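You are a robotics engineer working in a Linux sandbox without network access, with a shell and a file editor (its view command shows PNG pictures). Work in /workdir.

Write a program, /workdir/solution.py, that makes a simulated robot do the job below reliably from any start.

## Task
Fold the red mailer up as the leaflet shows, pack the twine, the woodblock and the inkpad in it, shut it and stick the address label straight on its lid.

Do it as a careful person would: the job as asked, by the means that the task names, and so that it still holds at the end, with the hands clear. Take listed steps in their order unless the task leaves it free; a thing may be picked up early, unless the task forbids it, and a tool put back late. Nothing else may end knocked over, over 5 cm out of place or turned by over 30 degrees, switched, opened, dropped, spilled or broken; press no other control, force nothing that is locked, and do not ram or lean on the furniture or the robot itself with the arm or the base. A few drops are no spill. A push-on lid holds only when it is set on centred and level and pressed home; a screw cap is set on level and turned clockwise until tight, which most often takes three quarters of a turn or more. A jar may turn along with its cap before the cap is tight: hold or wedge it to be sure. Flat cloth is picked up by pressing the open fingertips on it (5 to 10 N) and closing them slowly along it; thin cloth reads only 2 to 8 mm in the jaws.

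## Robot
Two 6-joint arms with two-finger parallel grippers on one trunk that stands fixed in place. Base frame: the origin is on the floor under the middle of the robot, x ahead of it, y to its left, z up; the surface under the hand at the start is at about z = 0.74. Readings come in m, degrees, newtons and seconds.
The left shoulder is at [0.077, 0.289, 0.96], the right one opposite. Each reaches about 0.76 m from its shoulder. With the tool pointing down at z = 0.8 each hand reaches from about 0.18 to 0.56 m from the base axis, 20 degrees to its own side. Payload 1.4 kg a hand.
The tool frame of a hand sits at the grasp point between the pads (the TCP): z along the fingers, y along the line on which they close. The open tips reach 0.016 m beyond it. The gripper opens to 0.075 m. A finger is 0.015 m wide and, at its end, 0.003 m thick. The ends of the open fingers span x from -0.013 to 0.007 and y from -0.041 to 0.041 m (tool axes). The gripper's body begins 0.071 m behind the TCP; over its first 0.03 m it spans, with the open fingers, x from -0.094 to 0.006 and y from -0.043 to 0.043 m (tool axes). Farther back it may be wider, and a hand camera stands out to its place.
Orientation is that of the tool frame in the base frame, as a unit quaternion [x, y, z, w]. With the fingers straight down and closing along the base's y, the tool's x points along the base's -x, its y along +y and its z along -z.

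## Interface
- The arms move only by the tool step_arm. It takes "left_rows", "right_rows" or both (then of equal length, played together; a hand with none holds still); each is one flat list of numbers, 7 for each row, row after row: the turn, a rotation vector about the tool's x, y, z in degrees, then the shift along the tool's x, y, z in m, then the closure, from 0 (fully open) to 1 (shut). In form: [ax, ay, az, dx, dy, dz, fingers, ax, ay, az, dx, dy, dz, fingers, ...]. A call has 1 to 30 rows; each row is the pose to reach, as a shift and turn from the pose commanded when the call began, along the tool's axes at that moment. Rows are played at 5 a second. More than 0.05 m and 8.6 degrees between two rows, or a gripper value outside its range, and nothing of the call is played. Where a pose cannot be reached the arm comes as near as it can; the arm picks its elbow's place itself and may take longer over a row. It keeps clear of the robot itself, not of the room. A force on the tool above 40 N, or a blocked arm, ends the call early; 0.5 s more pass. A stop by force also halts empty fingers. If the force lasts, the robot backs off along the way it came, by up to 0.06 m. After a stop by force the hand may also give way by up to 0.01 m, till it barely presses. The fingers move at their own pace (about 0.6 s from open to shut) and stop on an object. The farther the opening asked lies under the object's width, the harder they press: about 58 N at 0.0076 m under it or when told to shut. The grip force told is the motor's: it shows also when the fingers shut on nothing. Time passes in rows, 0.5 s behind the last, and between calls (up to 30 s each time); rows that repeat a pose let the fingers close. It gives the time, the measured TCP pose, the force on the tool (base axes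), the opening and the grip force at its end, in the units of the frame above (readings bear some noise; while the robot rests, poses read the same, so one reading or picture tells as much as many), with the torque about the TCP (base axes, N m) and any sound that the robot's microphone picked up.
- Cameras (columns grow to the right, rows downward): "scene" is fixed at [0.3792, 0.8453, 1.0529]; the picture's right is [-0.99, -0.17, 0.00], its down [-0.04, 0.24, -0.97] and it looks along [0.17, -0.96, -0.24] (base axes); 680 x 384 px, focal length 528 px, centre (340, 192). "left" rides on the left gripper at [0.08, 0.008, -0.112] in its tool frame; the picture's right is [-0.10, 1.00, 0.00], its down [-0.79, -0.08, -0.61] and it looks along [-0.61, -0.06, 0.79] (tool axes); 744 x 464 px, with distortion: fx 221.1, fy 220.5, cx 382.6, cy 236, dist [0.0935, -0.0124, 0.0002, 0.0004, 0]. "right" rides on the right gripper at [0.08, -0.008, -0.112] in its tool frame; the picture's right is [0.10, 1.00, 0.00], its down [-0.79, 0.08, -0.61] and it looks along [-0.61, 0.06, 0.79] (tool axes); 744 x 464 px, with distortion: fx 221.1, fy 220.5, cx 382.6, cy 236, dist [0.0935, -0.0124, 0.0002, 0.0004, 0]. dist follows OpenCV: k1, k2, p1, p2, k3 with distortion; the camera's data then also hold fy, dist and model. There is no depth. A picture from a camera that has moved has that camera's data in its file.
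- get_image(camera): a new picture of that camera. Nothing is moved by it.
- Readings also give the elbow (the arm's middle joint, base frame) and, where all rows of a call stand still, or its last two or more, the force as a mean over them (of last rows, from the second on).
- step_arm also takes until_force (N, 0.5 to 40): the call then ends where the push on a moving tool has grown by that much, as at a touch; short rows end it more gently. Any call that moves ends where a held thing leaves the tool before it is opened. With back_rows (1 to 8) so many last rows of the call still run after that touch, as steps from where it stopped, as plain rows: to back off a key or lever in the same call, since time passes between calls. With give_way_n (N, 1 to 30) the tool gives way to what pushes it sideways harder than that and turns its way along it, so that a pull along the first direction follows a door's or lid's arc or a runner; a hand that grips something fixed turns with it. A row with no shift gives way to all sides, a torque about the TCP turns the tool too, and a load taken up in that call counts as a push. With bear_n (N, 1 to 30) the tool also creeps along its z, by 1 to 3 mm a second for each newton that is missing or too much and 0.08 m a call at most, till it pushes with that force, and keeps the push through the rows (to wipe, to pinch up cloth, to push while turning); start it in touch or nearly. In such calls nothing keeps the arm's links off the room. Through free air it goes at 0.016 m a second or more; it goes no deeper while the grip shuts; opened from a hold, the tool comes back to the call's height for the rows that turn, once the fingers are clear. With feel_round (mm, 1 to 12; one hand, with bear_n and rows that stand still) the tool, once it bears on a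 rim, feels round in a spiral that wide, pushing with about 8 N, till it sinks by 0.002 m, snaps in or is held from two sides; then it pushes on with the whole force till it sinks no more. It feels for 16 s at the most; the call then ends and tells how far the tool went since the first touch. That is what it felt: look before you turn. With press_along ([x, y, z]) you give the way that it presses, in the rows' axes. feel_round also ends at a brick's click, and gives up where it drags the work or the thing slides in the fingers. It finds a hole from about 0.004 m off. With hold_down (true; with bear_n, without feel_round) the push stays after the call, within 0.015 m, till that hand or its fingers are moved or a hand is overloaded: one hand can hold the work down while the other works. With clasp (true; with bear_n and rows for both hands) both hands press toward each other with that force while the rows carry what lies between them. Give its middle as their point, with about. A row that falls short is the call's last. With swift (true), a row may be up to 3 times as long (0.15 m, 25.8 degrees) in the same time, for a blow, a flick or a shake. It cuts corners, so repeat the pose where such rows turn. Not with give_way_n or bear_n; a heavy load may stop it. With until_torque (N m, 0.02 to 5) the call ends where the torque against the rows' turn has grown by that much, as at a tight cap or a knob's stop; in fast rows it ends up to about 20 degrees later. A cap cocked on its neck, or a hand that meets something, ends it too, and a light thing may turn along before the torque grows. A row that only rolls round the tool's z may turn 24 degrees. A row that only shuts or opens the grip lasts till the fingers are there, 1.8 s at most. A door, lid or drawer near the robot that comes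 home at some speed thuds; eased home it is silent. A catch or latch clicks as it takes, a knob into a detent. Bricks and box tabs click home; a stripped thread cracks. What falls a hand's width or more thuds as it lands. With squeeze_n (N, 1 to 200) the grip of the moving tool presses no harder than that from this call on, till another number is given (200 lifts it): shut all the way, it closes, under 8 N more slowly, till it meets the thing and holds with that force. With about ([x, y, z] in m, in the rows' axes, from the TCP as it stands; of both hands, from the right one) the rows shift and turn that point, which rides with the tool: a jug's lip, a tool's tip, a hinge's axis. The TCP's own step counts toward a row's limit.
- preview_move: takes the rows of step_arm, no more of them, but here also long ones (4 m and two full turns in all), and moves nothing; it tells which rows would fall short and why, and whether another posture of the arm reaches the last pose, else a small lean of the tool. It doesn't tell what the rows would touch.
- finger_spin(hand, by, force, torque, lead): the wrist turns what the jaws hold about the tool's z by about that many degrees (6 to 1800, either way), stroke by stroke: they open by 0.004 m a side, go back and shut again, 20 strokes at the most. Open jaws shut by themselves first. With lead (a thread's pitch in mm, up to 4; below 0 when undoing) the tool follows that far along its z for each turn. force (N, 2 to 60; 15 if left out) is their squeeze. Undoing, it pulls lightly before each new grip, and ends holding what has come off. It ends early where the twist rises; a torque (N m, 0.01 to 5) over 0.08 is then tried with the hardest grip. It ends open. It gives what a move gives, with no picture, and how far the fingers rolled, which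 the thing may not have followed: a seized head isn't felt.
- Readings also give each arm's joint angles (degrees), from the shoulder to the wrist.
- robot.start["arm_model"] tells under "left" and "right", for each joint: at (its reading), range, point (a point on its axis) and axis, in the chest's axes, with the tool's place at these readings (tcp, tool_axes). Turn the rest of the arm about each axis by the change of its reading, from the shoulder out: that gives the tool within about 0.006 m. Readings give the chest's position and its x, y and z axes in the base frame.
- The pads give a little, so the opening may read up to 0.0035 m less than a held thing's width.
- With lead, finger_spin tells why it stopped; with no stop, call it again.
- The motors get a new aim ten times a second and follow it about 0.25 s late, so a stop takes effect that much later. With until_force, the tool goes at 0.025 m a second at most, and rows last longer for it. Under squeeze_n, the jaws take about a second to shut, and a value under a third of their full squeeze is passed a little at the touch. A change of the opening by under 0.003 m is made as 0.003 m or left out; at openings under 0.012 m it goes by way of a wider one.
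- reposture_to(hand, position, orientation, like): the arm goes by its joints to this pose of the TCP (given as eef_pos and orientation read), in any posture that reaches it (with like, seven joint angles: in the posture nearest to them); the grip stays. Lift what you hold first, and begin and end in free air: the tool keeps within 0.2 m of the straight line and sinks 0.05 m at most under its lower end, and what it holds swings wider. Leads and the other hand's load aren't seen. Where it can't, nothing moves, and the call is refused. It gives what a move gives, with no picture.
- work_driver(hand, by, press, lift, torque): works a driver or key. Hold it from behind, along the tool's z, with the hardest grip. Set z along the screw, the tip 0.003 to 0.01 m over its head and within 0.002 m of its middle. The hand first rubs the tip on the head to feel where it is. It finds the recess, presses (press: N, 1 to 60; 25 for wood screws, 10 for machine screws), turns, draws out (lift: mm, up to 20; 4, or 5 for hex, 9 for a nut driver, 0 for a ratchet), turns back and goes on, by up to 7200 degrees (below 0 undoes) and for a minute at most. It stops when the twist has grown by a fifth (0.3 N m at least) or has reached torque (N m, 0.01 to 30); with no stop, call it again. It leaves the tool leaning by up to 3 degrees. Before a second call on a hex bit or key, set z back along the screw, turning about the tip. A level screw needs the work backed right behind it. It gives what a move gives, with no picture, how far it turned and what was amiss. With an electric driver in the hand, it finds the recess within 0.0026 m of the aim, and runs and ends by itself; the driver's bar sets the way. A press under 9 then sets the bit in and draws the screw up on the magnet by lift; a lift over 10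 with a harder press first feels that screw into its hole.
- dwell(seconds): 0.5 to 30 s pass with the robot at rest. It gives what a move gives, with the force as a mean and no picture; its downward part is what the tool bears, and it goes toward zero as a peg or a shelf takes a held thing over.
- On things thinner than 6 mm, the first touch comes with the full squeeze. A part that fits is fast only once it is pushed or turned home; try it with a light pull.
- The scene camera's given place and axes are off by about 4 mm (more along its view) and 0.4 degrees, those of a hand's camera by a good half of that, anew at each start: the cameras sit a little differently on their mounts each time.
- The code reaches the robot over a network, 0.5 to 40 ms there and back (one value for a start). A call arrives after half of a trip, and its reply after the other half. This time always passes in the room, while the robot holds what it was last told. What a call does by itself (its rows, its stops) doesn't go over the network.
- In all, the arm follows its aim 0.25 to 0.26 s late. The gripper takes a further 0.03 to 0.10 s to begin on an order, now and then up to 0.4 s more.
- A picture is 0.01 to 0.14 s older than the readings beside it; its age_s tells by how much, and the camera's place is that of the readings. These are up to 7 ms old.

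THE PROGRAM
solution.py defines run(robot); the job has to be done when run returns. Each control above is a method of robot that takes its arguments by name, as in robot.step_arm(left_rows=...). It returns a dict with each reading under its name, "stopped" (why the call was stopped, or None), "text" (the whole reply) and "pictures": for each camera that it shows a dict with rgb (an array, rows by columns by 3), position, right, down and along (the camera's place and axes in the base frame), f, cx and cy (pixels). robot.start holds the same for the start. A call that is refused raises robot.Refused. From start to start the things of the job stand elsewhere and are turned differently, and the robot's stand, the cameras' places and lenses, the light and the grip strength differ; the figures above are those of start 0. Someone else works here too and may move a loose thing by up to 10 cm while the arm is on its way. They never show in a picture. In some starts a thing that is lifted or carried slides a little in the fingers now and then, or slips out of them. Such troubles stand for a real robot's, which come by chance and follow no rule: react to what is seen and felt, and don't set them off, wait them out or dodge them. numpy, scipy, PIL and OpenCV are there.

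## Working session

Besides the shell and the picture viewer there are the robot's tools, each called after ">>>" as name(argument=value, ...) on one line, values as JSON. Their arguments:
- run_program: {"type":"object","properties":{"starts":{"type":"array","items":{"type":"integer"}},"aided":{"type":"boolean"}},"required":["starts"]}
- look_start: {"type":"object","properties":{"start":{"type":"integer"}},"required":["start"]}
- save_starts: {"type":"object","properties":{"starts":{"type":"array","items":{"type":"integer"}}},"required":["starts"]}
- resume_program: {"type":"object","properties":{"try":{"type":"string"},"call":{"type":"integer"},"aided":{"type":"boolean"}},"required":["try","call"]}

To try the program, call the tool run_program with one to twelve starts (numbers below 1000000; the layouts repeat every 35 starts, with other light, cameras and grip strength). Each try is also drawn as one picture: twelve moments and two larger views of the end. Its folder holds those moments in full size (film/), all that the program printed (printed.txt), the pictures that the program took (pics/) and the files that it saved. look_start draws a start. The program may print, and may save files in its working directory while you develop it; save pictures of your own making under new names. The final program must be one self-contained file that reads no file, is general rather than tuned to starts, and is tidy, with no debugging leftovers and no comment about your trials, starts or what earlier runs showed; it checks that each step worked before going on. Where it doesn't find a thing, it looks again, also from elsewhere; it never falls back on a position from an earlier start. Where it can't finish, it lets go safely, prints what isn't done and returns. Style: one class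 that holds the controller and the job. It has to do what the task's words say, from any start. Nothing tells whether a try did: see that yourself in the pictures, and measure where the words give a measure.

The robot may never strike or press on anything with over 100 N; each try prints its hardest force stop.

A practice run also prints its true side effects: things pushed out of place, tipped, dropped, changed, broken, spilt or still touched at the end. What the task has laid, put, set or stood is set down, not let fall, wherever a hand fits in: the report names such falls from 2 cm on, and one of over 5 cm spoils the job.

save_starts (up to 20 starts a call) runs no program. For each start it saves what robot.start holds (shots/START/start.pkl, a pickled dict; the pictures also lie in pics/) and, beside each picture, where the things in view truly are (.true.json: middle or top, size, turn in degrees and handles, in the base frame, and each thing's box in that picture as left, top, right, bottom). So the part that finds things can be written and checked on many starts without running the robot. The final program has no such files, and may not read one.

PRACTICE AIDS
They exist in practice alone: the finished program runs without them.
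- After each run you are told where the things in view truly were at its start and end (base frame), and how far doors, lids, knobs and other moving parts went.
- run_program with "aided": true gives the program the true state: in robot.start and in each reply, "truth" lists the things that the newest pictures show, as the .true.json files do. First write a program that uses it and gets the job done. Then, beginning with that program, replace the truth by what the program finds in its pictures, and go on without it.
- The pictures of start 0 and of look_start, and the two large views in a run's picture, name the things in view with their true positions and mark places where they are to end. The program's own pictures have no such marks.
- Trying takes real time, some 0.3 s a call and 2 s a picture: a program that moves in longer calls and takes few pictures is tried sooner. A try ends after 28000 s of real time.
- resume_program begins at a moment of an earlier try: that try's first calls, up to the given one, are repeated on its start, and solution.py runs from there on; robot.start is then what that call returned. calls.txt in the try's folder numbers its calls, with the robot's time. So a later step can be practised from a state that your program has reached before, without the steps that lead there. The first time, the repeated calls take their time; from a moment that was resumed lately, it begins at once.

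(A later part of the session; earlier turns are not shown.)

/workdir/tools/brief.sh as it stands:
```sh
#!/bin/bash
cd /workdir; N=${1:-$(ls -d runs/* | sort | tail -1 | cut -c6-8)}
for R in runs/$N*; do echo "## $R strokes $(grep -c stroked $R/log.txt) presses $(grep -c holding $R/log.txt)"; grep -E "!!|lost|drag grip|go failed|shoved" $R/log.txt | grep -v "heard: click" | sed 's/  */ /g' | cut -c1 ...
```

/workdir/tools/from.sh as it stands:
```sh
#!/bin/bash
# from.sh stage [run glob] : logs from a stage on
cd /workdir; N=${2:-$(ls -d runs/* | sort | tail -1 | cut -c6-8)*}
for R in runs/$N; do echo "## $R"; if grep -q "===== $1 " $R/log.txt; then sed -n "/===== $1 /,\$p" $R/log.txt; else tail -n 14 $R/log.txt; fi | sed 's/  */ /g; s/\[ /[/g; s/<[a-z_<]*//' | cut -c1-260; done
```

```bash
cd /workdir; cp -r src bak/src_086; bash tools/brief.sh 086 | cut -c1-230 | sed 's/END real.*rel/rel/'; bash tools/from.sh 8 086_start114 | cut -c1-170 | head -44; bash tools/from.sh 10 086_start122 | cut -c1-170; bash tools/from.sh 5 086_start129 | cut -c1-170 | head -30
```

```text
## runs/086_start114 strokes 2 presses 2
[546] drag grip: |l [-174 136 5] F[-0 2 1] g54.0/59
 !![599] heard: thud put_down<transfer<pack
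[652] EXC Trouble('the woodblock is not to be seen') ['<lambda>: *[(f"pack the {name}", lambda name=name: self.pack(name)) fo', 'pack: self.locate(name)', 'locate: raise Trouble(f"the {name} is not to be seen")']
[652] rel twi [17 -33 -685] 33 t40 woo [-45 135 9] 80 t0 ink [-279 312 9] 23 t0 add [406 136 75] -45 t0

## runs/086_start121 strokes 2 presses 2
[83] lost: |l [-221 -177 37] F[-1 -1 -2] g36.2/0
[823] rel twi [20 27 12] -167 t0 woo [-28 -1 12] 92 t0 ink [25 -24 12] -89 t0 add [18 0 59] 0 t2

## runs/086_start122 strokes 2 presses 2
[734] EXC Trouble('the lid would not stay shut') ['experiment: j.seated=bool(j.seated); j.chain()', 'tuck_in: raise Trouble("the lid would not stay shut")']
[734] rel twi [24 26 12] 111 t0 woo [-37 -1 12] -95 t0 ink [28 -28 12] -89 t0 add [376 197 75] 6 t0

## runs/086_start126 strokes 2 presses 2
[793] rel twi [20 28 12] -44 t0 woo [-29 -2 12] -89 t0 ink [22 -23 12] -92 t0 add [17 3 59] 0 t2

## runs/086_start127 strokes 4 presses 2
[773] rel twi [39 -4 12] 65 t0 woo [-30 -1 12] 87 t0 ink [22 -22 12] 89 t0 add [19 1 59] -1 t2

## runs/086_start128 strokes 3 presses 2
 !![572] stopped in row 3 (left hand): the held thing left the tool; put_down<transfer<pack
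[901] rel twi [7 11 12] 170 t0 woo [-44 -4 12] 80 t0 ink [4 -37 12] 172 t0 add [15 2 59] 1 t2

## runs/086_start129 strokes 10 presses 3
 !![415] right hand out of reach, : row 1 (row 1: the arm can't take that pose from this posture; short by 0.0 m and 3.0 degrees) 
 !![450] stopped in row 3 (right hand): the force on the tool passed its limit at 46 N ; seat<fold_side<fold_ri
 !![457] stopped in row 3 (right hand): the force on the tool passed its limit at 42 N ; seat<fold_side<fold_ri
[512] EXC Trouble('the tabs of the right wall would not click home') ['fold_right: self.fold_side(RIGHT, ([-50, -56.5, 23], 0, 27))', 'fold_side: self.seat(hand)', 'seat: raise Trouble(f"the tabs of the {hand} wall would not click
[512] rel twi [-127 193 9] -36 t0 woo [-144 112 9] 138 t0 ink [-46 207 9] -134 t0 add [405 -197 75] -39 t0

## runs/086_start131 strokes 2 presses 2
[99] lost: |l [-176 112 53] F[1 2 1] g60.1/0
[161] drag grip: |l [-297 -70 16] F[0 -0 5] g20.3/4
[882] rel twi [31 -0 12] 105 t0 woo [-24 15 12] 46 t0 ink [1 -39 12] -46 t0 add [18 1 59] 0 t2

## runs/086_start138 strokes 2 presses 2
[998] rel twi [20 21 12] 31 t0 woo [-31 -2 12] -90 t0 ink [22 -31 12] -1 t0 add [21 -3 59] -2 t2

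## runs/086_start173 strokes 2 presses 2
[880] shoved [-6 40 -10] [-9.0, 12.6, 7.9]
[1006] shoved [5 21 -22] [8.9, -12.5, 5.1]
[1020] rel twi [19 30 12] -39 t0 woo [-29 0 12] -88 t0 ink [23 -22 12] -2 t0 add [19 -0 59] -2 t2

## runs/086_start114
[529] ===== 8 pack the woodblock real 879
[532] seen woodblock 0.79 [598 172] err [-6 -0] -1 z749 tilt0
[532] pack woodblock ease -0.008 0 26
[536] seen woodblock 0.79 [599 171] err [-5 -1] -1 z749 tilt0
[536] aside woodblock [475 195 0] room 0.054 ease -0.009 0 26 -60
[536] drag woodblock 0 0.020
[542] seen woodblock 0.50 [634 188] err [30 16] 31 z749 tilt0
[546] drag grip: |l [-174 136 5] F[-0 2 1] g54.0/59
[546] tip [3 -6 7] [30 -49 -82] [86 52 0]
[554] seen woodblock 0.77 [518 188] err [-8 -3] -1 z749 tilt0
[554] aside woodblock [475 195 0] room 0.054 ease 0.013 0 6 60
[563] seen woodblock 0.63 [518 189] err [-8 -2] 1 z749 tilt0
[567] gripped: lid -14 Lwing 2 |box [400 -25 -94 0] |l [-184 48 4] F[-1 1 2] g35.0/59
[568] lifted: |l [-183 48 36] F[-1 -7 1] g35.0/59
[570] look#118 transfer err [99 17 -21] 
[576] down: |l [-172 -109 4] F[0 -0 6] g35.0/59
[580] seen woodblock 0.42 [543 259] err [61 61] -31 z749 tilt0
[580] seen woodblock 0.14 [363 274] err [-119 76] -59 z749 tilt0
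[580] seen woodblock 0.85 [475 197] err [-7 -1] 0 z749 tilt0
[580] look#121 pack err [99 17 -21] 
[580] pack woodblock ease 0.046 0 20
[586] seen woodblock 0.67 [475 195] err [-7 -3] 1 z749 tilt0
[590] gripped: |l [-173 -109 4] F[0 1 2] g35.0/59
[591] lifted: |l [-173 -109 37] F[-1 -0 -2] g35.0/59
 !![599] heard: thud put_down
[601] down: |box [262 -58 -85 1] |l [-30 -2 4] F[2 2 1] g35.0/59
[605] seen woodblock 0.38 [555 -163] err [161 -170] -41 z749 tilt0
[607] seen woodblock 0.38 [556 -193] err [162 -200] -41 z749 tilt0
[610] seen woodblock 0.41 [367 263] err [-27 256] -86 z749 tilt0
[610] seen woodblock 0.25 [366 212] err [-28 205] -86 z749 tilt0
[610] seen woodblock 0.50 [542 258] err [148 250] 30 z749 tilt0
[615] seen woodblock 0.42 [177 174] err [-217 167] -2 z749 tilt0
[615] seen woodblock 0.43 [363 57] err [-31 50] 4 z749 tilt0
[624] seen woodblock 0.33 [362 54] err [-32 47] -85 z749 tilt0
[632] seen woodblock 0.58 [670 288] err [276 280] 2 z749 tilt0
[634] seen woodblock 0.57 [664 291] err [270 284] 2 z749 tilt0
[641] seen woodblock 0.77 [386 6] err [-8 -1] 1 z749 tilt0
[643] seen woodblock 0.21 [384 4] err [-10 -3] 2 z749 tilt0
[652] seen woodblock 0.45 [402 4] err [8 -3] 4 z749 tilt0
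[652] seen woodblock 0.38 [426 -42] err [32 -49] -46 z749 tilt0
[652] EXC Trouble('the woodblock is not to be seen') ['>: *[(f"pack the {name}", lambda name=name: self.pack(name)) fo', 'pack: self.locate(name)', 'locate: raise Trouble
[652] END real 1092: |box [264 -52 -84 0] 
 rel twi [17 -33 -685] 33 t40 woo [-45 135 9] 80 t0 ink [-279 312 9] 23 t0 add [406 136 75] -45 t0
## runs/086_start122
[621] ===== 10 fold the wings real 980
[634] grip: back 90 lid -10 |box [432 -15 -105 0] |r [54 76 127] F[-1 2 1] g2.2/51
[642] look#139 fold_wing err [-7 -2 -0] Lwing -1/0
[646] folded: lid 6 Lwing 140 |box [425 -15 -104 0] |l [-57 41 126] F[-3 -1 -1] g32.2/1 |r [54 41 126] F[3 2 6] g2.2/51
[648] pinch: Lwing 172 |l [-56 43 126] F[-0 -2 1] g4.5/32
[652] look#141 fold_wing err [-6 -1 -0] Rwing -7/-0
[656] folded: Rwing 135 |box [429 -21 -101 0] |l [-56 45 125] F[-2 4 6] g4.5/32 |r [59 43 128] F[1 0 0] g32.2/1
[659] pinch: Rwing 172 |r [57 46 127] F[2 -1 0] g4.8/51
[667] look#143 fold_wings err [-6 -2 0] Rwing 104/102
[670] lowered: back 91 lid 53 Rwing 102 |box [433 -22 -100 0] |l [-57 -2 95] F[-0 -0 6] g4.5/32
[677] ===== 11 shut the lid real 1074
[677] grip [-57 -2 70] [-2 2 1]
[682] over: lid 55 tuck 116 |box [447 -20 -91 0] |l [-57 -1 93] F[-2 5 3] g4.5/32 |r [4 -28 83] F[3 -6 -1] g0.0/39
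[684] tuck: tuck 104 |l [-58 0 94] F[-0 -1 1] g4.5/32 |r [3 -36 84] F[5 -4 2] g0.0/40
[685] lower: lid 61 |l [-58 -3 86] F[-2 1 5] g4.5/31 |r [1 -38 72] F[5 -2 2] g0.0/40
[686] lower: |l [-58 -3 85] F[0 2 11] g5.0/35 |r [-1 -39 68] F[3 -3 4] g0.0/40
[687] lower: tuck 102 |box [450 -18 -90 1] |l [-58 -2 85] F[-3 1 16] g6.4/41 |r [-2 -39 65] F[3 -4 5] g0.0/39
[688] off: front 86 back 90 lid 64 tuck 97 |box [446 -21 -93 4] 
[692] look#147 tuck_in err [-7 -2 -1] 
[696] wall: |box [443 -20 -92 0] |l [-58 -10 84] F[-1 3 13] g5.9/39 |r [86 -8 58] F[-0 1 15] g0.0/39
[699] out: Lwing 103 |l [-113 -31 91] F[-0 1 -2] g11.8/0 |r [85 -8 58] F[-0 1 14] g0.0/39
[700] look#149 tuck_in err [-5 -1 -0] tuck 97/64 Lwing 172/103
[710] pressed: tuck -14 |box [484 42 -95 4] |r [14 -19 73] F[11 -3 27] g0.0/40
[711] look#151 tuck_in err [-6 -1 -1] tuck 90/6
[711] rather [0 -44 63 762 1396]
[721] pressed: front 89 lid 89 tuck -50 |box [490 46 -103 8] |r [13 -28 66] F[4 -0 16] g0.0/40
[722] look#153 tuck_in err [-6 -1 0] lid 90/58 tuck 90/-6
[722] rather [0 -6 128 877 524]
[732] pressed: tuck -57 |box [485 29 -114 0] |r [16 -29 59] F[1 -0 7] g0.0/39
[734] look#155 tuck_in err [-6 -1 -0] lid 89/58 tuck 90/-9
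[734] rather [0 2 204 1279 1323]
[734] EXC Trouble('the lid would not stay shut') ['experiment: j.seated=bool(j.seated); j.chain()', 'tuck_in: raise Trouble("the lid would not stay shut")']
[734] END real 1166: front 89 lid 58 tuck -9 Lfe 90 Ltop 85 Lwing 103 Rfe 90 Router 90 Rtop 82 Rinner 98 Rwing 102 |box [476 17 -124 0] 
 rel twi [24 26 12] 111 t0 woo [-37 -1 12] -95 t0 ink [28 -28 12] -89 t0 add [376 197 75] 6 t0
## runs/086_start129
[334] ===== 5 fold the right side real 529
[359] grip: front 92 back 81 Lfe -13 Lbe -16 Rfe -13 |l [-49 -56 25] F[-1 1 1] g2.2/58
[382] ear: front 90 back 71 Rbe 160 |box [445 210 -80 0] |r [52 50 25] F[1 -2 1] g0.0/40
[388] look#95 fold_ear err [-5 2 0] back 72/71 Rbe 91/89
[400] ear: Rfe 164 Rbe 89 |r [50 -40 31] F[-1 2 1] g0.0/39
[404] look#97 fold_ear err [-5 1 -0] front 90/90 Rfe 92/91
[404] REACH right [47 77 14 73 100 35] -46.232168482122226 grip_card
[408] REACH right [47 82 14 67 100 34] -46.46649790786223 grip_card
[412] grip: Rfe 91 |r [84 29 33] F[-0 -1 1] g2.1/57
[414] upright: back 81 Rbe 91 |r [83 22 26] F[-2 2 5] g2.1/57
 !![415] right hand out of reach, : row 1 (row 1: the arm can't take that pose from this posture; short by 0.0 m and 3.0 degrees) straighten_back
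[416] free: Rbe 89 
[423] tipped: front 69 Louter 6 Rbe 19 |box [428 144 -109 10] 
[426] under: front 88 Louter 1 Rbe 34 |box [420 157 -103 3] |r [182 -15 41] F[-8 3 -2] g2.2/57
[428] r90: front 92 Rbe 48 |box [437 192 -83 1] |r [109 0 95] F[3 -5 1] g45.1/0
[428] rather [0 6892]
[431] look#103 roll_side err [32 2 -15] Rbe 90/48
[437] tipped: Lbe -2 Louter 3 |box [441 202 -82 6] 
[439] under: Lbe -6 Louter 1 Router 13 Rtop 8 Rinner 7 |box [443 205 -81 1] |r [194 -25 28] F[0 3 -2] g0.0/39
[442] r90: front 90 Rbe 83 Router 81 Rtop 6 Rinner 5 |box [447 206 -80 1] |r [110 -1 91] F[6 -4 1] g44.5/0
[442] rather [0 -5945]
[444] r180: back 49 Rfe 110 Rbe 106 Router 91 Rtop 51 Rinner 21 |r [67 4 65] F[9 -5 11] g56.9/0
[445] REACH right [52 81 14 66 115 55] -12.862249681340721 roll_side
[446] REACH right [52 82 14 66 116 55] -15.059218151396559 roll_side
[447] REACH right [52 78 24 60 116 55] -2.094973393469589 roll_side
[448] r246: back 51 Rfe 133 Rbe 108 Rtop 37 Rinner 48 |r [59 7 53] F[3 -8 31] g29.1/0
[449] squeezed: Rfe 116 Rbe 110 Rtop 49 Rinner 34 |box [450 207 -80 1] |r [57 11 53] F[0 -7 29] g9.0/5
 !![450] stopped in row 3 (right hand): the force on the tool passed its limit at 46 N ; seat
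[452] stroked: front 88 Rfe 98 Rbe 104 Rtop 45 Rinner 32 |box [453 208 -80 1] |r [51 16 71] F[9 -5 4] g8.0/0
```

```bash
cd /workdir && wc -l src/* && cat src/05_plan.py src/10_core.py
```

```text
   179 src/00_head.py
   157 src/01_model.py
    31 src/02_state.py
   188 src/03_things.py
    45 src/04_table.py
    48 src/05_plan.py
   396 src/10_core.py
   103 src/20_survey.py
   179 src/25_goods.py
   142 src/27_site.py
   348 src/30_fold.py
   293 src/50_shut.py
    34 src/70_work.py
    89 src/80_dev.py
     3 src/90_main.py
  2235 total
# Poses from which the left hand's camera gauges its arm: shift from the middle of the work, heading, lean, tilt.
GAUGING = [(0, 0.07, 0.12, -60, 15, 0), (0.05, 0.19, 0.1, -100, 15, -10), (-0.02, 0.16, 0.11, -80, 40, 10),
           (0.1, 0.05, 0.06, -40, 35, 0), (0.05, 0, 0.05, 0, 15, -20), (-0.07, 0.06, 0.045, -30, -8, 0),
           (0, 0.02, 0.045, -110, 20, 25), (-0.01, 0.12, 0.1, -10, 0, 15)]

# How the right hand sweeps an ear in: the ear's angle, the fingertips' place (mm), heading, lean and tilt.
EAR_STROKES = {
    "back": [(-55, (114, 106, 30), 104, 31, 54), (20, (123, 51, 29), 92, 31, 53), (50, (112, 34, 23), 87, 36, 53),
             (85, (92, 23, 22), 84, 39, 52), (115, (72, 25, 20), 84, 39, 52), (140, (58, 34, 19), 82, 41, 52),
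             (162, (51, 46, 19), 79, 45, 52)],
    "front": [(-55, (113, -102, 32), 122, 37, 21), (20, (123, -45, 32), 122, 37, 21), (50, (112, -28, 32), 122, 37, 21),
              (85, (92, -20, 32), 122, 37, 21), (115, (73, -20, 32), 128, 35, 20), (140, (59, -24, 31), 136, 32, 17),
              (162, (51, -34, 31), 142, 30, 16)],
}

# How a wing and the tuck flap are folded: angle, the finger's distance from the crease (mm), and gap (mm) or force (N).
WING_STROKE = (0, 41, 0), (30, 41, 22), (60, 39, 48), (90, 35, 56), (115, 31, 46), (140, 28, 32)
TUCK_STROKE = (0, 43, 1), (15, 43, 4), (45, 43, 5), (75, 42, 6), (105, 39, 6), (125, 37, 7), (140, 36, 7)

# The sites where the mailer is worked on: the best place, the hands' most awkward poses there (point in mm,
# heading, lean, tilt), the outline that lies on the table and the points that need the table under them.
SIDE_POSES = [((228, -25, 8), 90, 10, 45)] + [stroke[k][1:] for stroke in EAR_STROKES.values() for k in (0, 2, 6)]
FLAT = EDGE_POINT[EDGE_CUT][::4]
FLAPS = FLAT[np.abs(FLAT[:, 1]) < 0.058]
CORNERS = [(-88, -50), (88, -50), (-88, 56), (88, 56)]
SITES = {
    "walls": ((0.43, -0.03, 6),
              {RIGHT: [((30, -135, 8), 0, 0, 45), ((22, -135, 8), 0, 0, 45), ((30, -72, 4), 0, 12, -25)],
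               LEFT: [((0, 288, 8), 0, 0, -48), ((0, 25, 197), 0, 16, -10), ((0, 228, 167), 0, 0, -40),
                      ((22, 15, 20), 0, 0, -36), ((-69, -59, 62), 0, 27, -2)]},
              FLAT, [(30, -125), (-35, 282), (0, 285), (-70, -56), (-70, 56)]),
    RIGHT: ((0.44, 0.0, -80), {RIGHT: SIDE_POSES, LEFT: [((-50, -56, 23), 0, 27, 0)]}, FLAPS, CORNERS),
    LEFT: ((0.44, -0.04, -100),
           {RIGHT: [((85, 0, 6), 90, 30, 0)],
            LEFT: [((-x, y, z), 180 - heading, lean, -tilt) for (x, y, z), heading, lean, tilt in SIDE_POSES]},
           FLAPS.clip(None, 0.09), CORNERS),
    "lid": ((0.42, 0.0, -105), {RIGHT: [((132, 83, 168), 180, 60, 9), ((0, -25, 90), 180, 25, -40)],
                                LEFT: [((-120, 72, 130), 180, -60, -6), ((24, -55, 102), 90, 18, 0),
                                       ((18, -36, 88), 90, 36, 0), ((24, -28, 10), 90, 18, 0), ((-55, -15, 76), 180, -60, -72)]},
            FLAPS.clip(-0.09, 0.09), CORNERS),
}

# Spots on the flat blank (mm) that fingertips may bear on to slide it, and the point that it is turned about.
BLANK_SPOTS = [(s * x, y, 2) for s in (-1, 1) for x, y in
               ((185, 0), (117, 0), (108, -80), (108, 80), (98, 180), (50, -85), (45, 248), (45, 170), (50, 0), (50, 85))]
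HUB = np.array([0.0, 0.055, 0.0])


class Job:
    def __init__(self, robot):
        self.robot = robot
        self.now = robot.start
        self.cmd = {hand: self.read(hand) for hand in HANDS}
        self.gap = dict.fromkeys(HANDS, OPEN)
        self.mirror = 1
        self.things, self.sites = {}, {}
        self.porter = {**dict.fromkeys(GOODS, LEFT), "label": RIGHT}
        self.seated, self.clicks = False, 0
        self.map = dict.fromkeys(("edge", "low", "tall"), np.ones(MAP.shape[:2]))
        self.balance = {}
        self.x = np.r_[ARM_USUAL, ARM_USUAL, np.zeros(12 + len(CREASES))]
        self.cov = np.diag(np.r_[ARM_SPREAD, ARM_SPREAD, [0.4] * 3, [4, 4, 8], [0.1] * (6 + len(CREASES))] ** 2)

    # ------------------------------------------------------------------ moving

    def take(self, reply):
        """Keep a reply's readings, and count the clicks of tabs that go home."""
        self.now = reply
        self.clicks += reply["text"].count("click")

    def read(self, hand):
        return pose(self.now[f"{hand}_eef_pos"], Rotation.from_quat(self.now[f"{hand}_orientation"]).as_matrix())

    def real(self, hand, reading):
        """The fingertips' real pose for a tool pose as the motors have it."""
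        return true_tool(hand, self.x[PART[hand]], arm_angles(hand, reading)[0]) @ pose(TIP)

    def as_read(self, hand, tip):
        """The tool pose that the motors must have for the fingertips to be at a real pose."""
        reading = tip @ pose(-TIP)
        for _ in range(3):
            q = arm_angles(hand, reading)[0]
            reading = tip @ pose(-TIP) @ inv(true_tool(hand, self.x[PART[hand]], q)) @ arm_chain(hand, q)[2]
        return reading

    def tip(self, hand):
        return self.real(hand, self.read(hand))

    def aim(self, hand):
        return self.real(hand, self.cmd[hand])

    def pushing(self, hand, tip, force, point=None):
        """Where to aim the fingertips so that the soft joints leave them at a pose, pushing with a force."""
        q = arm_angles(hand, self.as_read(hand, tip))[0]
        points, axes, _ = arm_chain(hand, q)
        torques = (axes * np.cross((tip[:3, 3] if point is None else point) - points, force)).sum(1)
        return self.real(hand, arm_chain(hand, q + torques / STIFFNESS)[2])

    def ahead(self, hand, tip):
        """Where to aim the fingertips so that they get to a pose if they trail their aim as they do now."""
        lag = self.aim(hand)[:3, 3] - self.tip(hand)[:3, 3]
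        return pose(lag * min(1.0, 0.022 / (norm(lag) + 1e-9))) @ tip

    def margin(self, hand, tip):
        return arm_angles(hand, self.as_read(hand, tip))[1]

    def legs(self, hand, stations, speed):
        """For stations (fingertip poses, or pairs of pose and gap), the motor pose, the gap and the rows needed."""
        legs, last, gap = [], self.cmd[hand], self.gap[hand]
        for station in stations:
            tip, gap = station if isinstance(station, tuple) else (station, gap)
            goal = last if tip is None else within_reach(hand, self.as_read(hand, tip))
            step, last = inv(last) @ goal, goal
            legs.append((goal, gap, int(max(norm(step[:3, 3]) * 5 / speed, norm(turn_of(step)) / 8.3)) + 1))
        return legs

    def rows_to(self, hand, legs):
        rows = [(self.cmd[hand], self.gap[hand])]
        for goal, new_gap, count in legs:
            last, gap = rows[-1]
            rows += [(blend(last, goal, t), gap + t * (new_gap - gap)) for t in np.arange(1, count + 1) / count]
        return rows[1:]

    def play(self, paths, speed=0.24, carrying=False, in_step=False):
        """Move hands through their stations together. Returns whether all of it was played."""
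        legs = {hand: self.legs(hand, stations, speed) for hand, stations in paths.items()}
        if in_step:
            legs = {hand: [(*own[:2], max(own[2], other[2])) for own, other in zip(legs[hand], legs[OTHER[hand]])]
                    for hand in HANDS}
        rows = {hand: self.rows_to(hand, own) for hand, own in legs.items()}
        length = max(map(len, rows.values()))
        rows = {hand: own + own[-1:] * (length - len(own)) for hand, own in rows.items()}
        for first in range(0, length, 30):
            flat, begin = {}, dict(self.cmd)
            for hand, own in rows.items():
                steps = [(inv(begin[hand]) @ T, gap) for T, gap in own[first:first + 30]]
                flat[f"{hand}_rows"] = [float(v) for D, gap in steps
                                        for v in (*turn_of(D), *D[:3, 3], np.clip(1 - gap / OPEN, 0, 1))]
                self.cmd[hand], self.gap[hand] = own[first:first + 30][-1]
            self.take(self.robot.step_arm(**flat))
            if self.now["stopped"] or "out of reach" in self.now["text"]:
                row = re.search(r"in row (\d+).*left the tool", self.now["text"])
                self.reset_aims()
                if carrying or not row:
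                    return False
                # Card that gives way between the fingers ends a call too; both hands then take up their aims again.
                rest = {hand: rows[hand][min(first + int(row[1]), length) - 1:] if hand in rows
                        else [(begin[hand], self.gap[hand])] for hand in HANDS}
                return self.play({hand: [(self.real(hand, T), gap) for T, gap in rest[hand]] for hand in HANDS})
        return True

    def reset_aims(self):
        """After a stop, aim each arm at where it has come to rest, so that its aim is known again."""
        for hand in HANDS:
            self.cmd[hand] = self.read(hand)
            point, turn, like = (list(self.now[f"{hand}_{key}"]) for key in ("eef_pos", "orientation", "joint angles"))
            with suppress(self.robot.Refused):
                self.take(self.robot.reposture_to(hand=hand, position=point, orientation=turn, like=like))

    def move(self, hand, *stations, **options):
        return self.play({hand: stations}, **options)

    def fingers(self, hand, gap, **options):
        self.move(hand, (None, gap), None, **options)

    def wait(self, seconds):
        self.take(self.robot.dwell(seconds=seconds))

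    def settle(self, hand, tip):
        """Make up for what the joints fall short of a pose in free air."""
        for _ in range(3):
            miss = inv(self.tip(hand)) @ tip
            near = norm(miss[:3, 3]) < 0.0025 and norm(turn_of(miss)) < 1.5
            if near or not self.move(hand, self.aim(hand) @ blend(np.eye(4), miss, 0.8)):
                break

    def room_gaps(self, balls):
        """For each fixed obstacle, its distance from each ball."""
        gaps = {"trunk": block_gap(balls, *TRUNK),
                "tall": map_value(self.map["tall"], balls) - balls[..., 3] + 0.3 * (balls[..., 2] - TABLE)}
        if "label" in self.things:
            gaps["feeder"] = block_gap(balls, *feeder_block(self.things["label"]))
        return gaps

    def gaps(self, hand, balls):
        """For each obstacle, its distance from each of an arm's balls."""
        other = OTHER[hand]
        gaps = self.room_gaps(balls)
        gaps.update({name: block_gap(balls, placed(self.things[name]), [*THINGS[name][3][0][0].max(0), 0.018])
                     for name in GOODS if name in self.things})
        gaps.update({name: panel_gap(balls, name, T) for name, T in panel_frames(self.box(), self.angles()).items()})
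        gaps["arm"] = ball_gap(balls, arm_balls(other, self.tip(other), self.gap[other]))
        gaps["table"] = balls[..., 2] - balls[..., 3] - TABLE
        return gaps

    def clearance(self, hand, tips, gap, but=(), load=(-0.03, 0.0)):
        """For each pose, the arm's least distance from an obstacle. load: how far ahead a held ball is, its radius."""
        balls = np.array([[*arm_balls(hand, tip, gap), [*apply(tip, [0, 0, load[0]]), load[1]]] for tip in tips])
        return np.min([gaps for name, gaps in self.gaps(hand, balls).items() if name not in but], axis=0).min(1)

    def ease(self, hand, tips, gap, but=()):
        """How much room each of some poses leaves, to obstacles and (2 mm for a degree) to the joints' limits."""
        return np.minimum(self.clearance(hand, tips, gap, but), [0.002 * self.margin(hand, tip) for tip in tips])

    def route(self, hand, goal, gap, berth=0.025, **options):
        """Fingertip poses along a short way to a goal that keeps clear of all that is known."""
        def tips_at(postures):
            return np.array([true_tool(hand, self.x[PART[hand]], q) @ pose(TIP) for q in postures])

        def trace(*knots):
            tips = tips_at(a + t * (b - a) for a, b in zip(knots, knots[1:])
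                           for t in np.linspace(0, 1, int(np.abs((b - a) * JOINT_LEVER).sum() / 2) + 2)[1:])
            needed = np.min([np.minimum(c + 6 * berth * norm(tips[:, :3, 3] - T[:3, 3], axis=1), berth)
                             for c, T in zip(at_ends, ends)], axis=0)
            return tips if (self.clearance(hand, tips, gap, **options) > needed - 0.003).all() else None

        first, last = (arm_angles(hand, within_reach(hand, self.as_read(hand, T)))[0] for T in (self.aim(hand), goal))
        ends = tips_at((first, last))
        at_ends = self.clearance(hand, ends, gap, **options)
        rng, ways = np.random.default_rng(0), [[first, last]]
        for spread in np.linspace(0.03, 1, 700):
            shares = np.sort(rng.uniform(-0.2, 1.2, rng.integers(1, 3))).clip(0, 1)
            vias = [first + t * (last - first) + spread * rng.normal([0, -20, 0, 0, 0, 0], 25) for t in shares]
            ways.append([first, *np.clip(vias, Q_LOW + [9, 9, 30, 9, 9, 9], Q_HIGH - 9), last])
        for knots in sorted(ways, key=lambda way: norm(np.diff(way, axis=0) * JOINT_LEVER, axis=1).sum()):
            vias = tips_at(knots[1:-1])
            if not len(vias) or self.clearance(hand, vias, gap, **options).min() > min(*at_ends, berth):
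                tips = trace(*knots)
                if tips is not None:
                    return [*tips[1:-1:2], goal]
        raise Trouble(f"there is no free way for the {hand} hand")

    def go(self, hand, goal, gap=0.0):
        """Travel through free air; if held up, give everything a wider berth."""
        for berth in (0.025, 0.055, 0.035, 0.01):
            with suppress(Trouble):
                if self.move(hand, *[(tip, gap) for tip in self.route(hand, goal, max(gap, self.gap[hand]), berth)]):
                    return
            self.note('go failed', berth)  # dev
        raise Trouble(f"there is no free way for the {hand} hand")

    def park(self, *hands):
        """Take hands out of the way, to where their cameras overlook the table."""
        for hand in hands:
            side = SIDE[hand]
            out = np.clip(side * self.box()[1, 3] - 0.05, 0, 0.09)
            self.go(hand, pose([0.29 - out / 2, side * (0.34 + out), 0.94], hand_axes(-55 * side, 15)))

    def let_go(self, hand, gap, back=0.05):
        """Stop pushing, open the fingers and draw them straight back."""
        self.move(hand, (self.tip(hand), gap), None, self.tip(hand) @ pose([0, 0, -back]), speed=0.12)

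    def lift(self, *hands, height=0.025):
        self.play({hand: [raised(self.tip(hand), height)] for hand in hands})

    def press(self, hand, tip, force=18.0):
        """Set the shut fingertips on the card and bear down on it."""
        self.go(hand, raised(tip, 0.012))
        self.settle(hand, raised(tip, 0.012))
        self.move(hand, raised(tip, -0.002), None, self.pushing(hand, tip, -force * UP), speed=0.05)

    # ------------------------------------------------------------------ seeing

    def view(self, camera, picture=None):
        picture = picture or self.robot.get_image(camera=camera)["pictures"][camera]
        if camera not in self.balance:
            view = make_view(picture, 1)
            rgb = sample(view["rgb"], project(view, ground_grid((0.48, -0.05), 0.25, 0.01, TABLE)))
            ratio = WOOD / np.median(np.r_[rgb[is_wood(rgb) & (rgb[..., 0] < 250)], [WOOD]], axis=0)
            self.balance[camera] = ratio / ratio[0]
        view = make_view(picture, self.balance[camera])
        view.update(camera=camera, given=view["pose"], slack=np.full(6, 0.01), robot=robot_mask(view["rgb"]))
        if camera in HANDS:
            view["q"] = arm_angles(camera, self.read(camera))[0]
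            view["lag"] = arm_angles(camera, self.cmd[camera])[0] - view["q"]
            view["slack"] = SLACK + 0.1 * np.abs(view["lag"])
        view["pose"] = self.camera_pose(view, self.x)
        view["straight"] = straighten(view)
        return view

    @staticmethod
    def camera_pose(view, x):
        e = x[PART[view["camera"]]]
        if view["camera"] == "scene":
            return view["given"] @ pose(e[3:] / 1000, turned(e[:3]))
        mount = camera_mount(view["camera"]) @ pose(e[9:12] / 1000, turned(e[6:9]))
        return true_tool(view["camera"], e, view["q"] - FLEX * view["lag"]) @ mount

    def box(self, x=None):
        """The mailer's frame: the middle of its base, halfway through the card."""
        e = (self.x if x is None else x)[PART["box"]]
        return pose(e[3:] / 1000, turned([e[0], e[1], 0]) @ rot("z", e[2]))

    def angles(self, x=None):
        return dict(zip(CREASES, (self.x if x is None else x)[56:]))

    def forget(self, index, spread, value=None):
        self.cov[index, :] = self.cov[:, index] = 0
        self.cov[index, index] = spread ** 2
        if value is not None:
            self.x[index] = value

    def expect(self, crease, angle, spread):
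        self.forget(CREASE_AT[crease], spread, angle)

    def box_moved(self, mm, degrees, place=None):
        """Widen the doubt about where the mailer lies, around a new place (x, y, yaw) if one is given."""
        if place is not None:
            self.x[PART["box"]] = 0, 0, place[2], 1000 * place[0], 1000 * place[1], 1000 * (TABLE + CARD / 2)
        for index, spread in zip(range(50, 56), (0.05, 0.05, degrees, mm, mm, 0.1)):
            self.forget(index, spread)

    def find_edges(self, view, frames, reach):
        """Match the model's outline with the picture. Gives samples, their room points, found pixels, normals."""
        eye = view["pose"][:3, 3]
        T = np.array([frames[name] for name in EDGE_PANEL])
        middle = np.einsum("nij,nj->ni", T[:, :3, :3], EDGE_POINT) + T[:, :3, 3]
        out, face = np.einsum("nij,nj->ni", T[:, :3, :3], EDGE_NORMAL), T[:, :3, 2]
        along = np.cross(face, out)
        aside = unit(np.cross(along, middle - eye))
        aside *= np.sign((aside * out).sum(1))[:, None]
        facing = np.sign(((eye - middle) * face).sum(1))
        points = middle + face * CARD / 2 * np.where(EDGE_CUT, facing, np.sign((aside * face).sum(1)))[:, None]
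        pixel = norm(points - eye, axis=1) / view["focal"][0]
        hits, depths = first_hit(frames, eye, points + aside * pixel[:, None] * np.array([-1.5, 1.5, 3.5])[:, None, None])
        cut_shows = EDGE_CUT & (-facing * (aside * face).sum(1) * CARD > pixel) & (depths[1] > 0.97)
        inner_faces = np.array([apply(inv(frame), eye)[2] > 0 for frame in frames.values()] + [False])
        deeper = (facing < 0) & inner_faces[hits[2]]
        clear = (hits[0] == EDGE_INDEX) & ((hits[1:] < 0).all(0) | cut_shows | deeper | EDGE_CUT & (hits == 0).all(0))
        at = project(view, points)
        tangent = unit(project(view, points + 0.001 * along) - at)
        normal = np.c_[tangent[:, 1], -tangent[:, 0]]
        normal *= np.sign(((project(view, points + 0.001 * aside) - at) * normal).sum(1))[:, None]
        steps = np.arange(-reach - 2, reach + 2.01, 0.5)
        across = at[:, None] + steps[:, None] * normal[:, None]
        strip = sample(view["rgb"], across)
        level = strip[..., 0] - np.where(deeper, 2.4, 1.25)[:, None] * strip[..., 1]
        ends = is_card(strip)[:, :-8] & (level[:, 7:-1] < 0.62 * level[:, :-8]) & (strip[:, 8:, 0] > 0)
        before, fall, after = (level[:, k:k - 8] - level[:, k + 2:k - 6] for k in (2, 3, 4))
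        peaks = ends & (fall > 5) & (fall >= before) & (fall > after) & (sample(view["robot"], across)[:, 8:] == 0)
        best = np.arange(len(at)), (peaks * fall / (1 + (steps[4:-4] / reach) ** 2)).argmax(1)
        good = clear & peaks[best]
        shift = steps[best[1] + 4] + 0.25 * (after - before)[best] / np.maximum((2 * fall - before - after)[best], 1e-6)
        return np.flatnonzero(good), points[good], (at + shift[:, None] * normal)[good], normal[good]

    def edge_equations(self, view, x, reach):
        """Misses of the model's outline in a picture (pixels), and how they change with the estimate."""
        view["pose"] = camera = self.camera_pose(view, x)
        frames = panel_frames(self.box(x), self.angles(x))
        found, points, pixels, normals = self.find_edges(view, frames, reach)
        at = project(view, points)
        slope = np.stack([((project(view, points + 1e-4 * d) - at) * normals).sum(1) / 1e-4 for d in np.eye(3)], 1)
        J = np.zeros((len(found), len(x)))
        part = PART[view["camera"]]
        for k in range(part.start, part.stop):
            nudged = self.camera_pose(view, x + 0.01 * (np.arange(len(x)) == k))
            J[:, k] = ((apply(camera @ inv(nudged), points) - points) * slope).sum(1) / 0.01
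        J[:, 50:53] = np.radians(np.cross(points - frames["base"][:3, 3], slope))
        J[:, 53:56] = slope / 1000
        for name in CREASES:
            _, hinge, axis, _ = PANELS[name]
            carried = np.isin(EDGE_PANEL[found], [n for n in CREASES if name in lineage(n)])
            swing = np.cross(frames[name][:3, :3] @ axis, points - apply(frames[name], hinge))
            J[:, CREASE_AT[name]] = carried * np.radians((swing * slope).sum(1))
        trust = np.where(EDGE_CUT[found], 1.0, 0.5)
        return np.nan_to_num(((pixels - at) * normals).sum(1) * trust), np.nan_to_num(J * trust[:, None])

    def fit(self, views, reach=12):
        """Update the estimate with pictures of the mailer. Returns how many edge points agree with it.

        Each picture has six more unknowns of its own, for how the arm's joints give at that moment."""
        size, parts = len(self.x), [PART[view["camera"]].start + np.arange(6) for view in views]
        prior = np.linalg.inv(block_diag(self.cov, *(np.diag(view["slack"] ** 2) for view in views)))
        known = np.r_[self.x, np.zeros(6 * len(views))]
        mixes = np.array([np.eye(size, len(known))] * len(views))
        for i, part in enumerate(parts):
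            mixes[i, part, size + 6 * i + np.arange(6)] = 1
        x = known.copy()
        for span in [r for r in (32, 32, 20, 12, 12, 7, 4, 3, 3) if r <= reach]:
            equations = [self.edge_equations(view, mix @ x, span) for view, mix in zip(views, mixes)]
            misses = np.concatenate([miss for miss, _ in equations])
            J = np.concatenate([slopes @ mix for (_, slopes), mix in zip(equations, mixes)])
            weights = 1 / (max(0.6, span / 5) ** 2 + misses ** 2) / 4
            information = prior + J.T @ (weights[:, None] * J)
            x += np.linalg.solve(information, J.T @ (weights * misses) + prior @ (known - x))
        self.x, self.cov = x[:size], np.linalg.inv(information)[:size, :size]
        self.fitted = x[size:], misses  # dev
        for view, mix in zip(views, mixes):
            view["pose"] = self.camera_pose(view, mix @ x)
        return int((np.abs(misses) < 1).sum())

    def likeness(self, views, x):
        frames = panel_frames(self.box(x), self.angles(x))
        return sum(overlap(view, frames) for view in views)

    def climb(self, views, x, ranges, rounds):
        """Search some entries of an estimate (index: lowest and highest value) for the silhouette that fits best."""
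        rng, index = np.random.default_rng(0), list(ranges)
        low, high = np.reshape(list(ranges.values()), (-1, 2)).T
        best = self.likeness(views, x)
        for size in np.geomspace(0.5, 0.015, rounds * len(index)):
            trial = x.copy()
            step = size * (high - low) * rng.normal(size=len(index)) * rng.random(len(index)) ** 2
            trial[index] = np.clip(x[index] + step, low, high)
            score = self.likeness(views, trial)
            if score > best + 3:
                x, best = trial, score
        return x, best

    def look(self, *cameras, scan=()):
        """Take pictures and update the estimate: first by the silhouette, which finds a mailer that was moved and
        the creases to scan (name, lowest and highest angle), then by the edges."""
        views = [self.view(camera) for camera in cameras or HANDS]
        steady = [view for view in views if view["slack"].max() < 0.45] or views
        creases = {CREASE_AT[crease]: limits for crease, *limits in scan}
        x, best = self.climb(steady, self.x, creases, 60)
        shifts = {index: (x[index] - far, x[index] + far) for index, far in ((52, 35), (53, 110), (54, 110))}
        moved, score = self.climb(steady, x, {**creases, **shifts}, 150)
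        self.gain = score - best  # dev
        if 10 < np.abs(moved - x)[52:55] @ [3, 1, 1] < (score - best - 100) / 12:
            x = moved
            self.box_moved(4, 2, place_of(self.box(x)))
        for crease in set(CREASES) - set(self.flat_panels()):
            self.cov[CREASE_AT[crease], CREASE_AT[crease]] += 1 if abs(self.angles()[crease]) < 5 else 9
        for crease, _, _ in scan:
            self.expect(crease, x[CREASE_AT[crease]], 4)
        self.fit(views)
        return views

    def at(self, point, heading=0.0, lean=0.0, tilt=0.0, frame=None):
        """A fingertip pose from mailer coordinates in mm, mirrored left to right if the work is."""
        if self.mirror < 0:
            heading, tilt = 180 - heading, -tilt
        frame = self.box() if frame is None else frame
        return frame @ pose(np.multiply(point, [self.mirror, 1, 1]) / 1000, hand_axes(heading, lean, tilt))

    def lid(self, angle=None):
        """The lid's frame, now or at an angle: the middle of its crease, z along the lid, y out of its outer face."""
        angles = self.angles() if angle is None else {"back": 90, "lid": angle}
        return panel_frames(self.box(), angles)["lid"] @ pose([0, 0.114, 0], rot("x", -90))

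    def way(self, vector):
        """A direction or force from mailer axes, mirrored likewise."""
        return self.box()[:3, :3] @ np.multiply(vector, [self.mirror, 1, 1])
```

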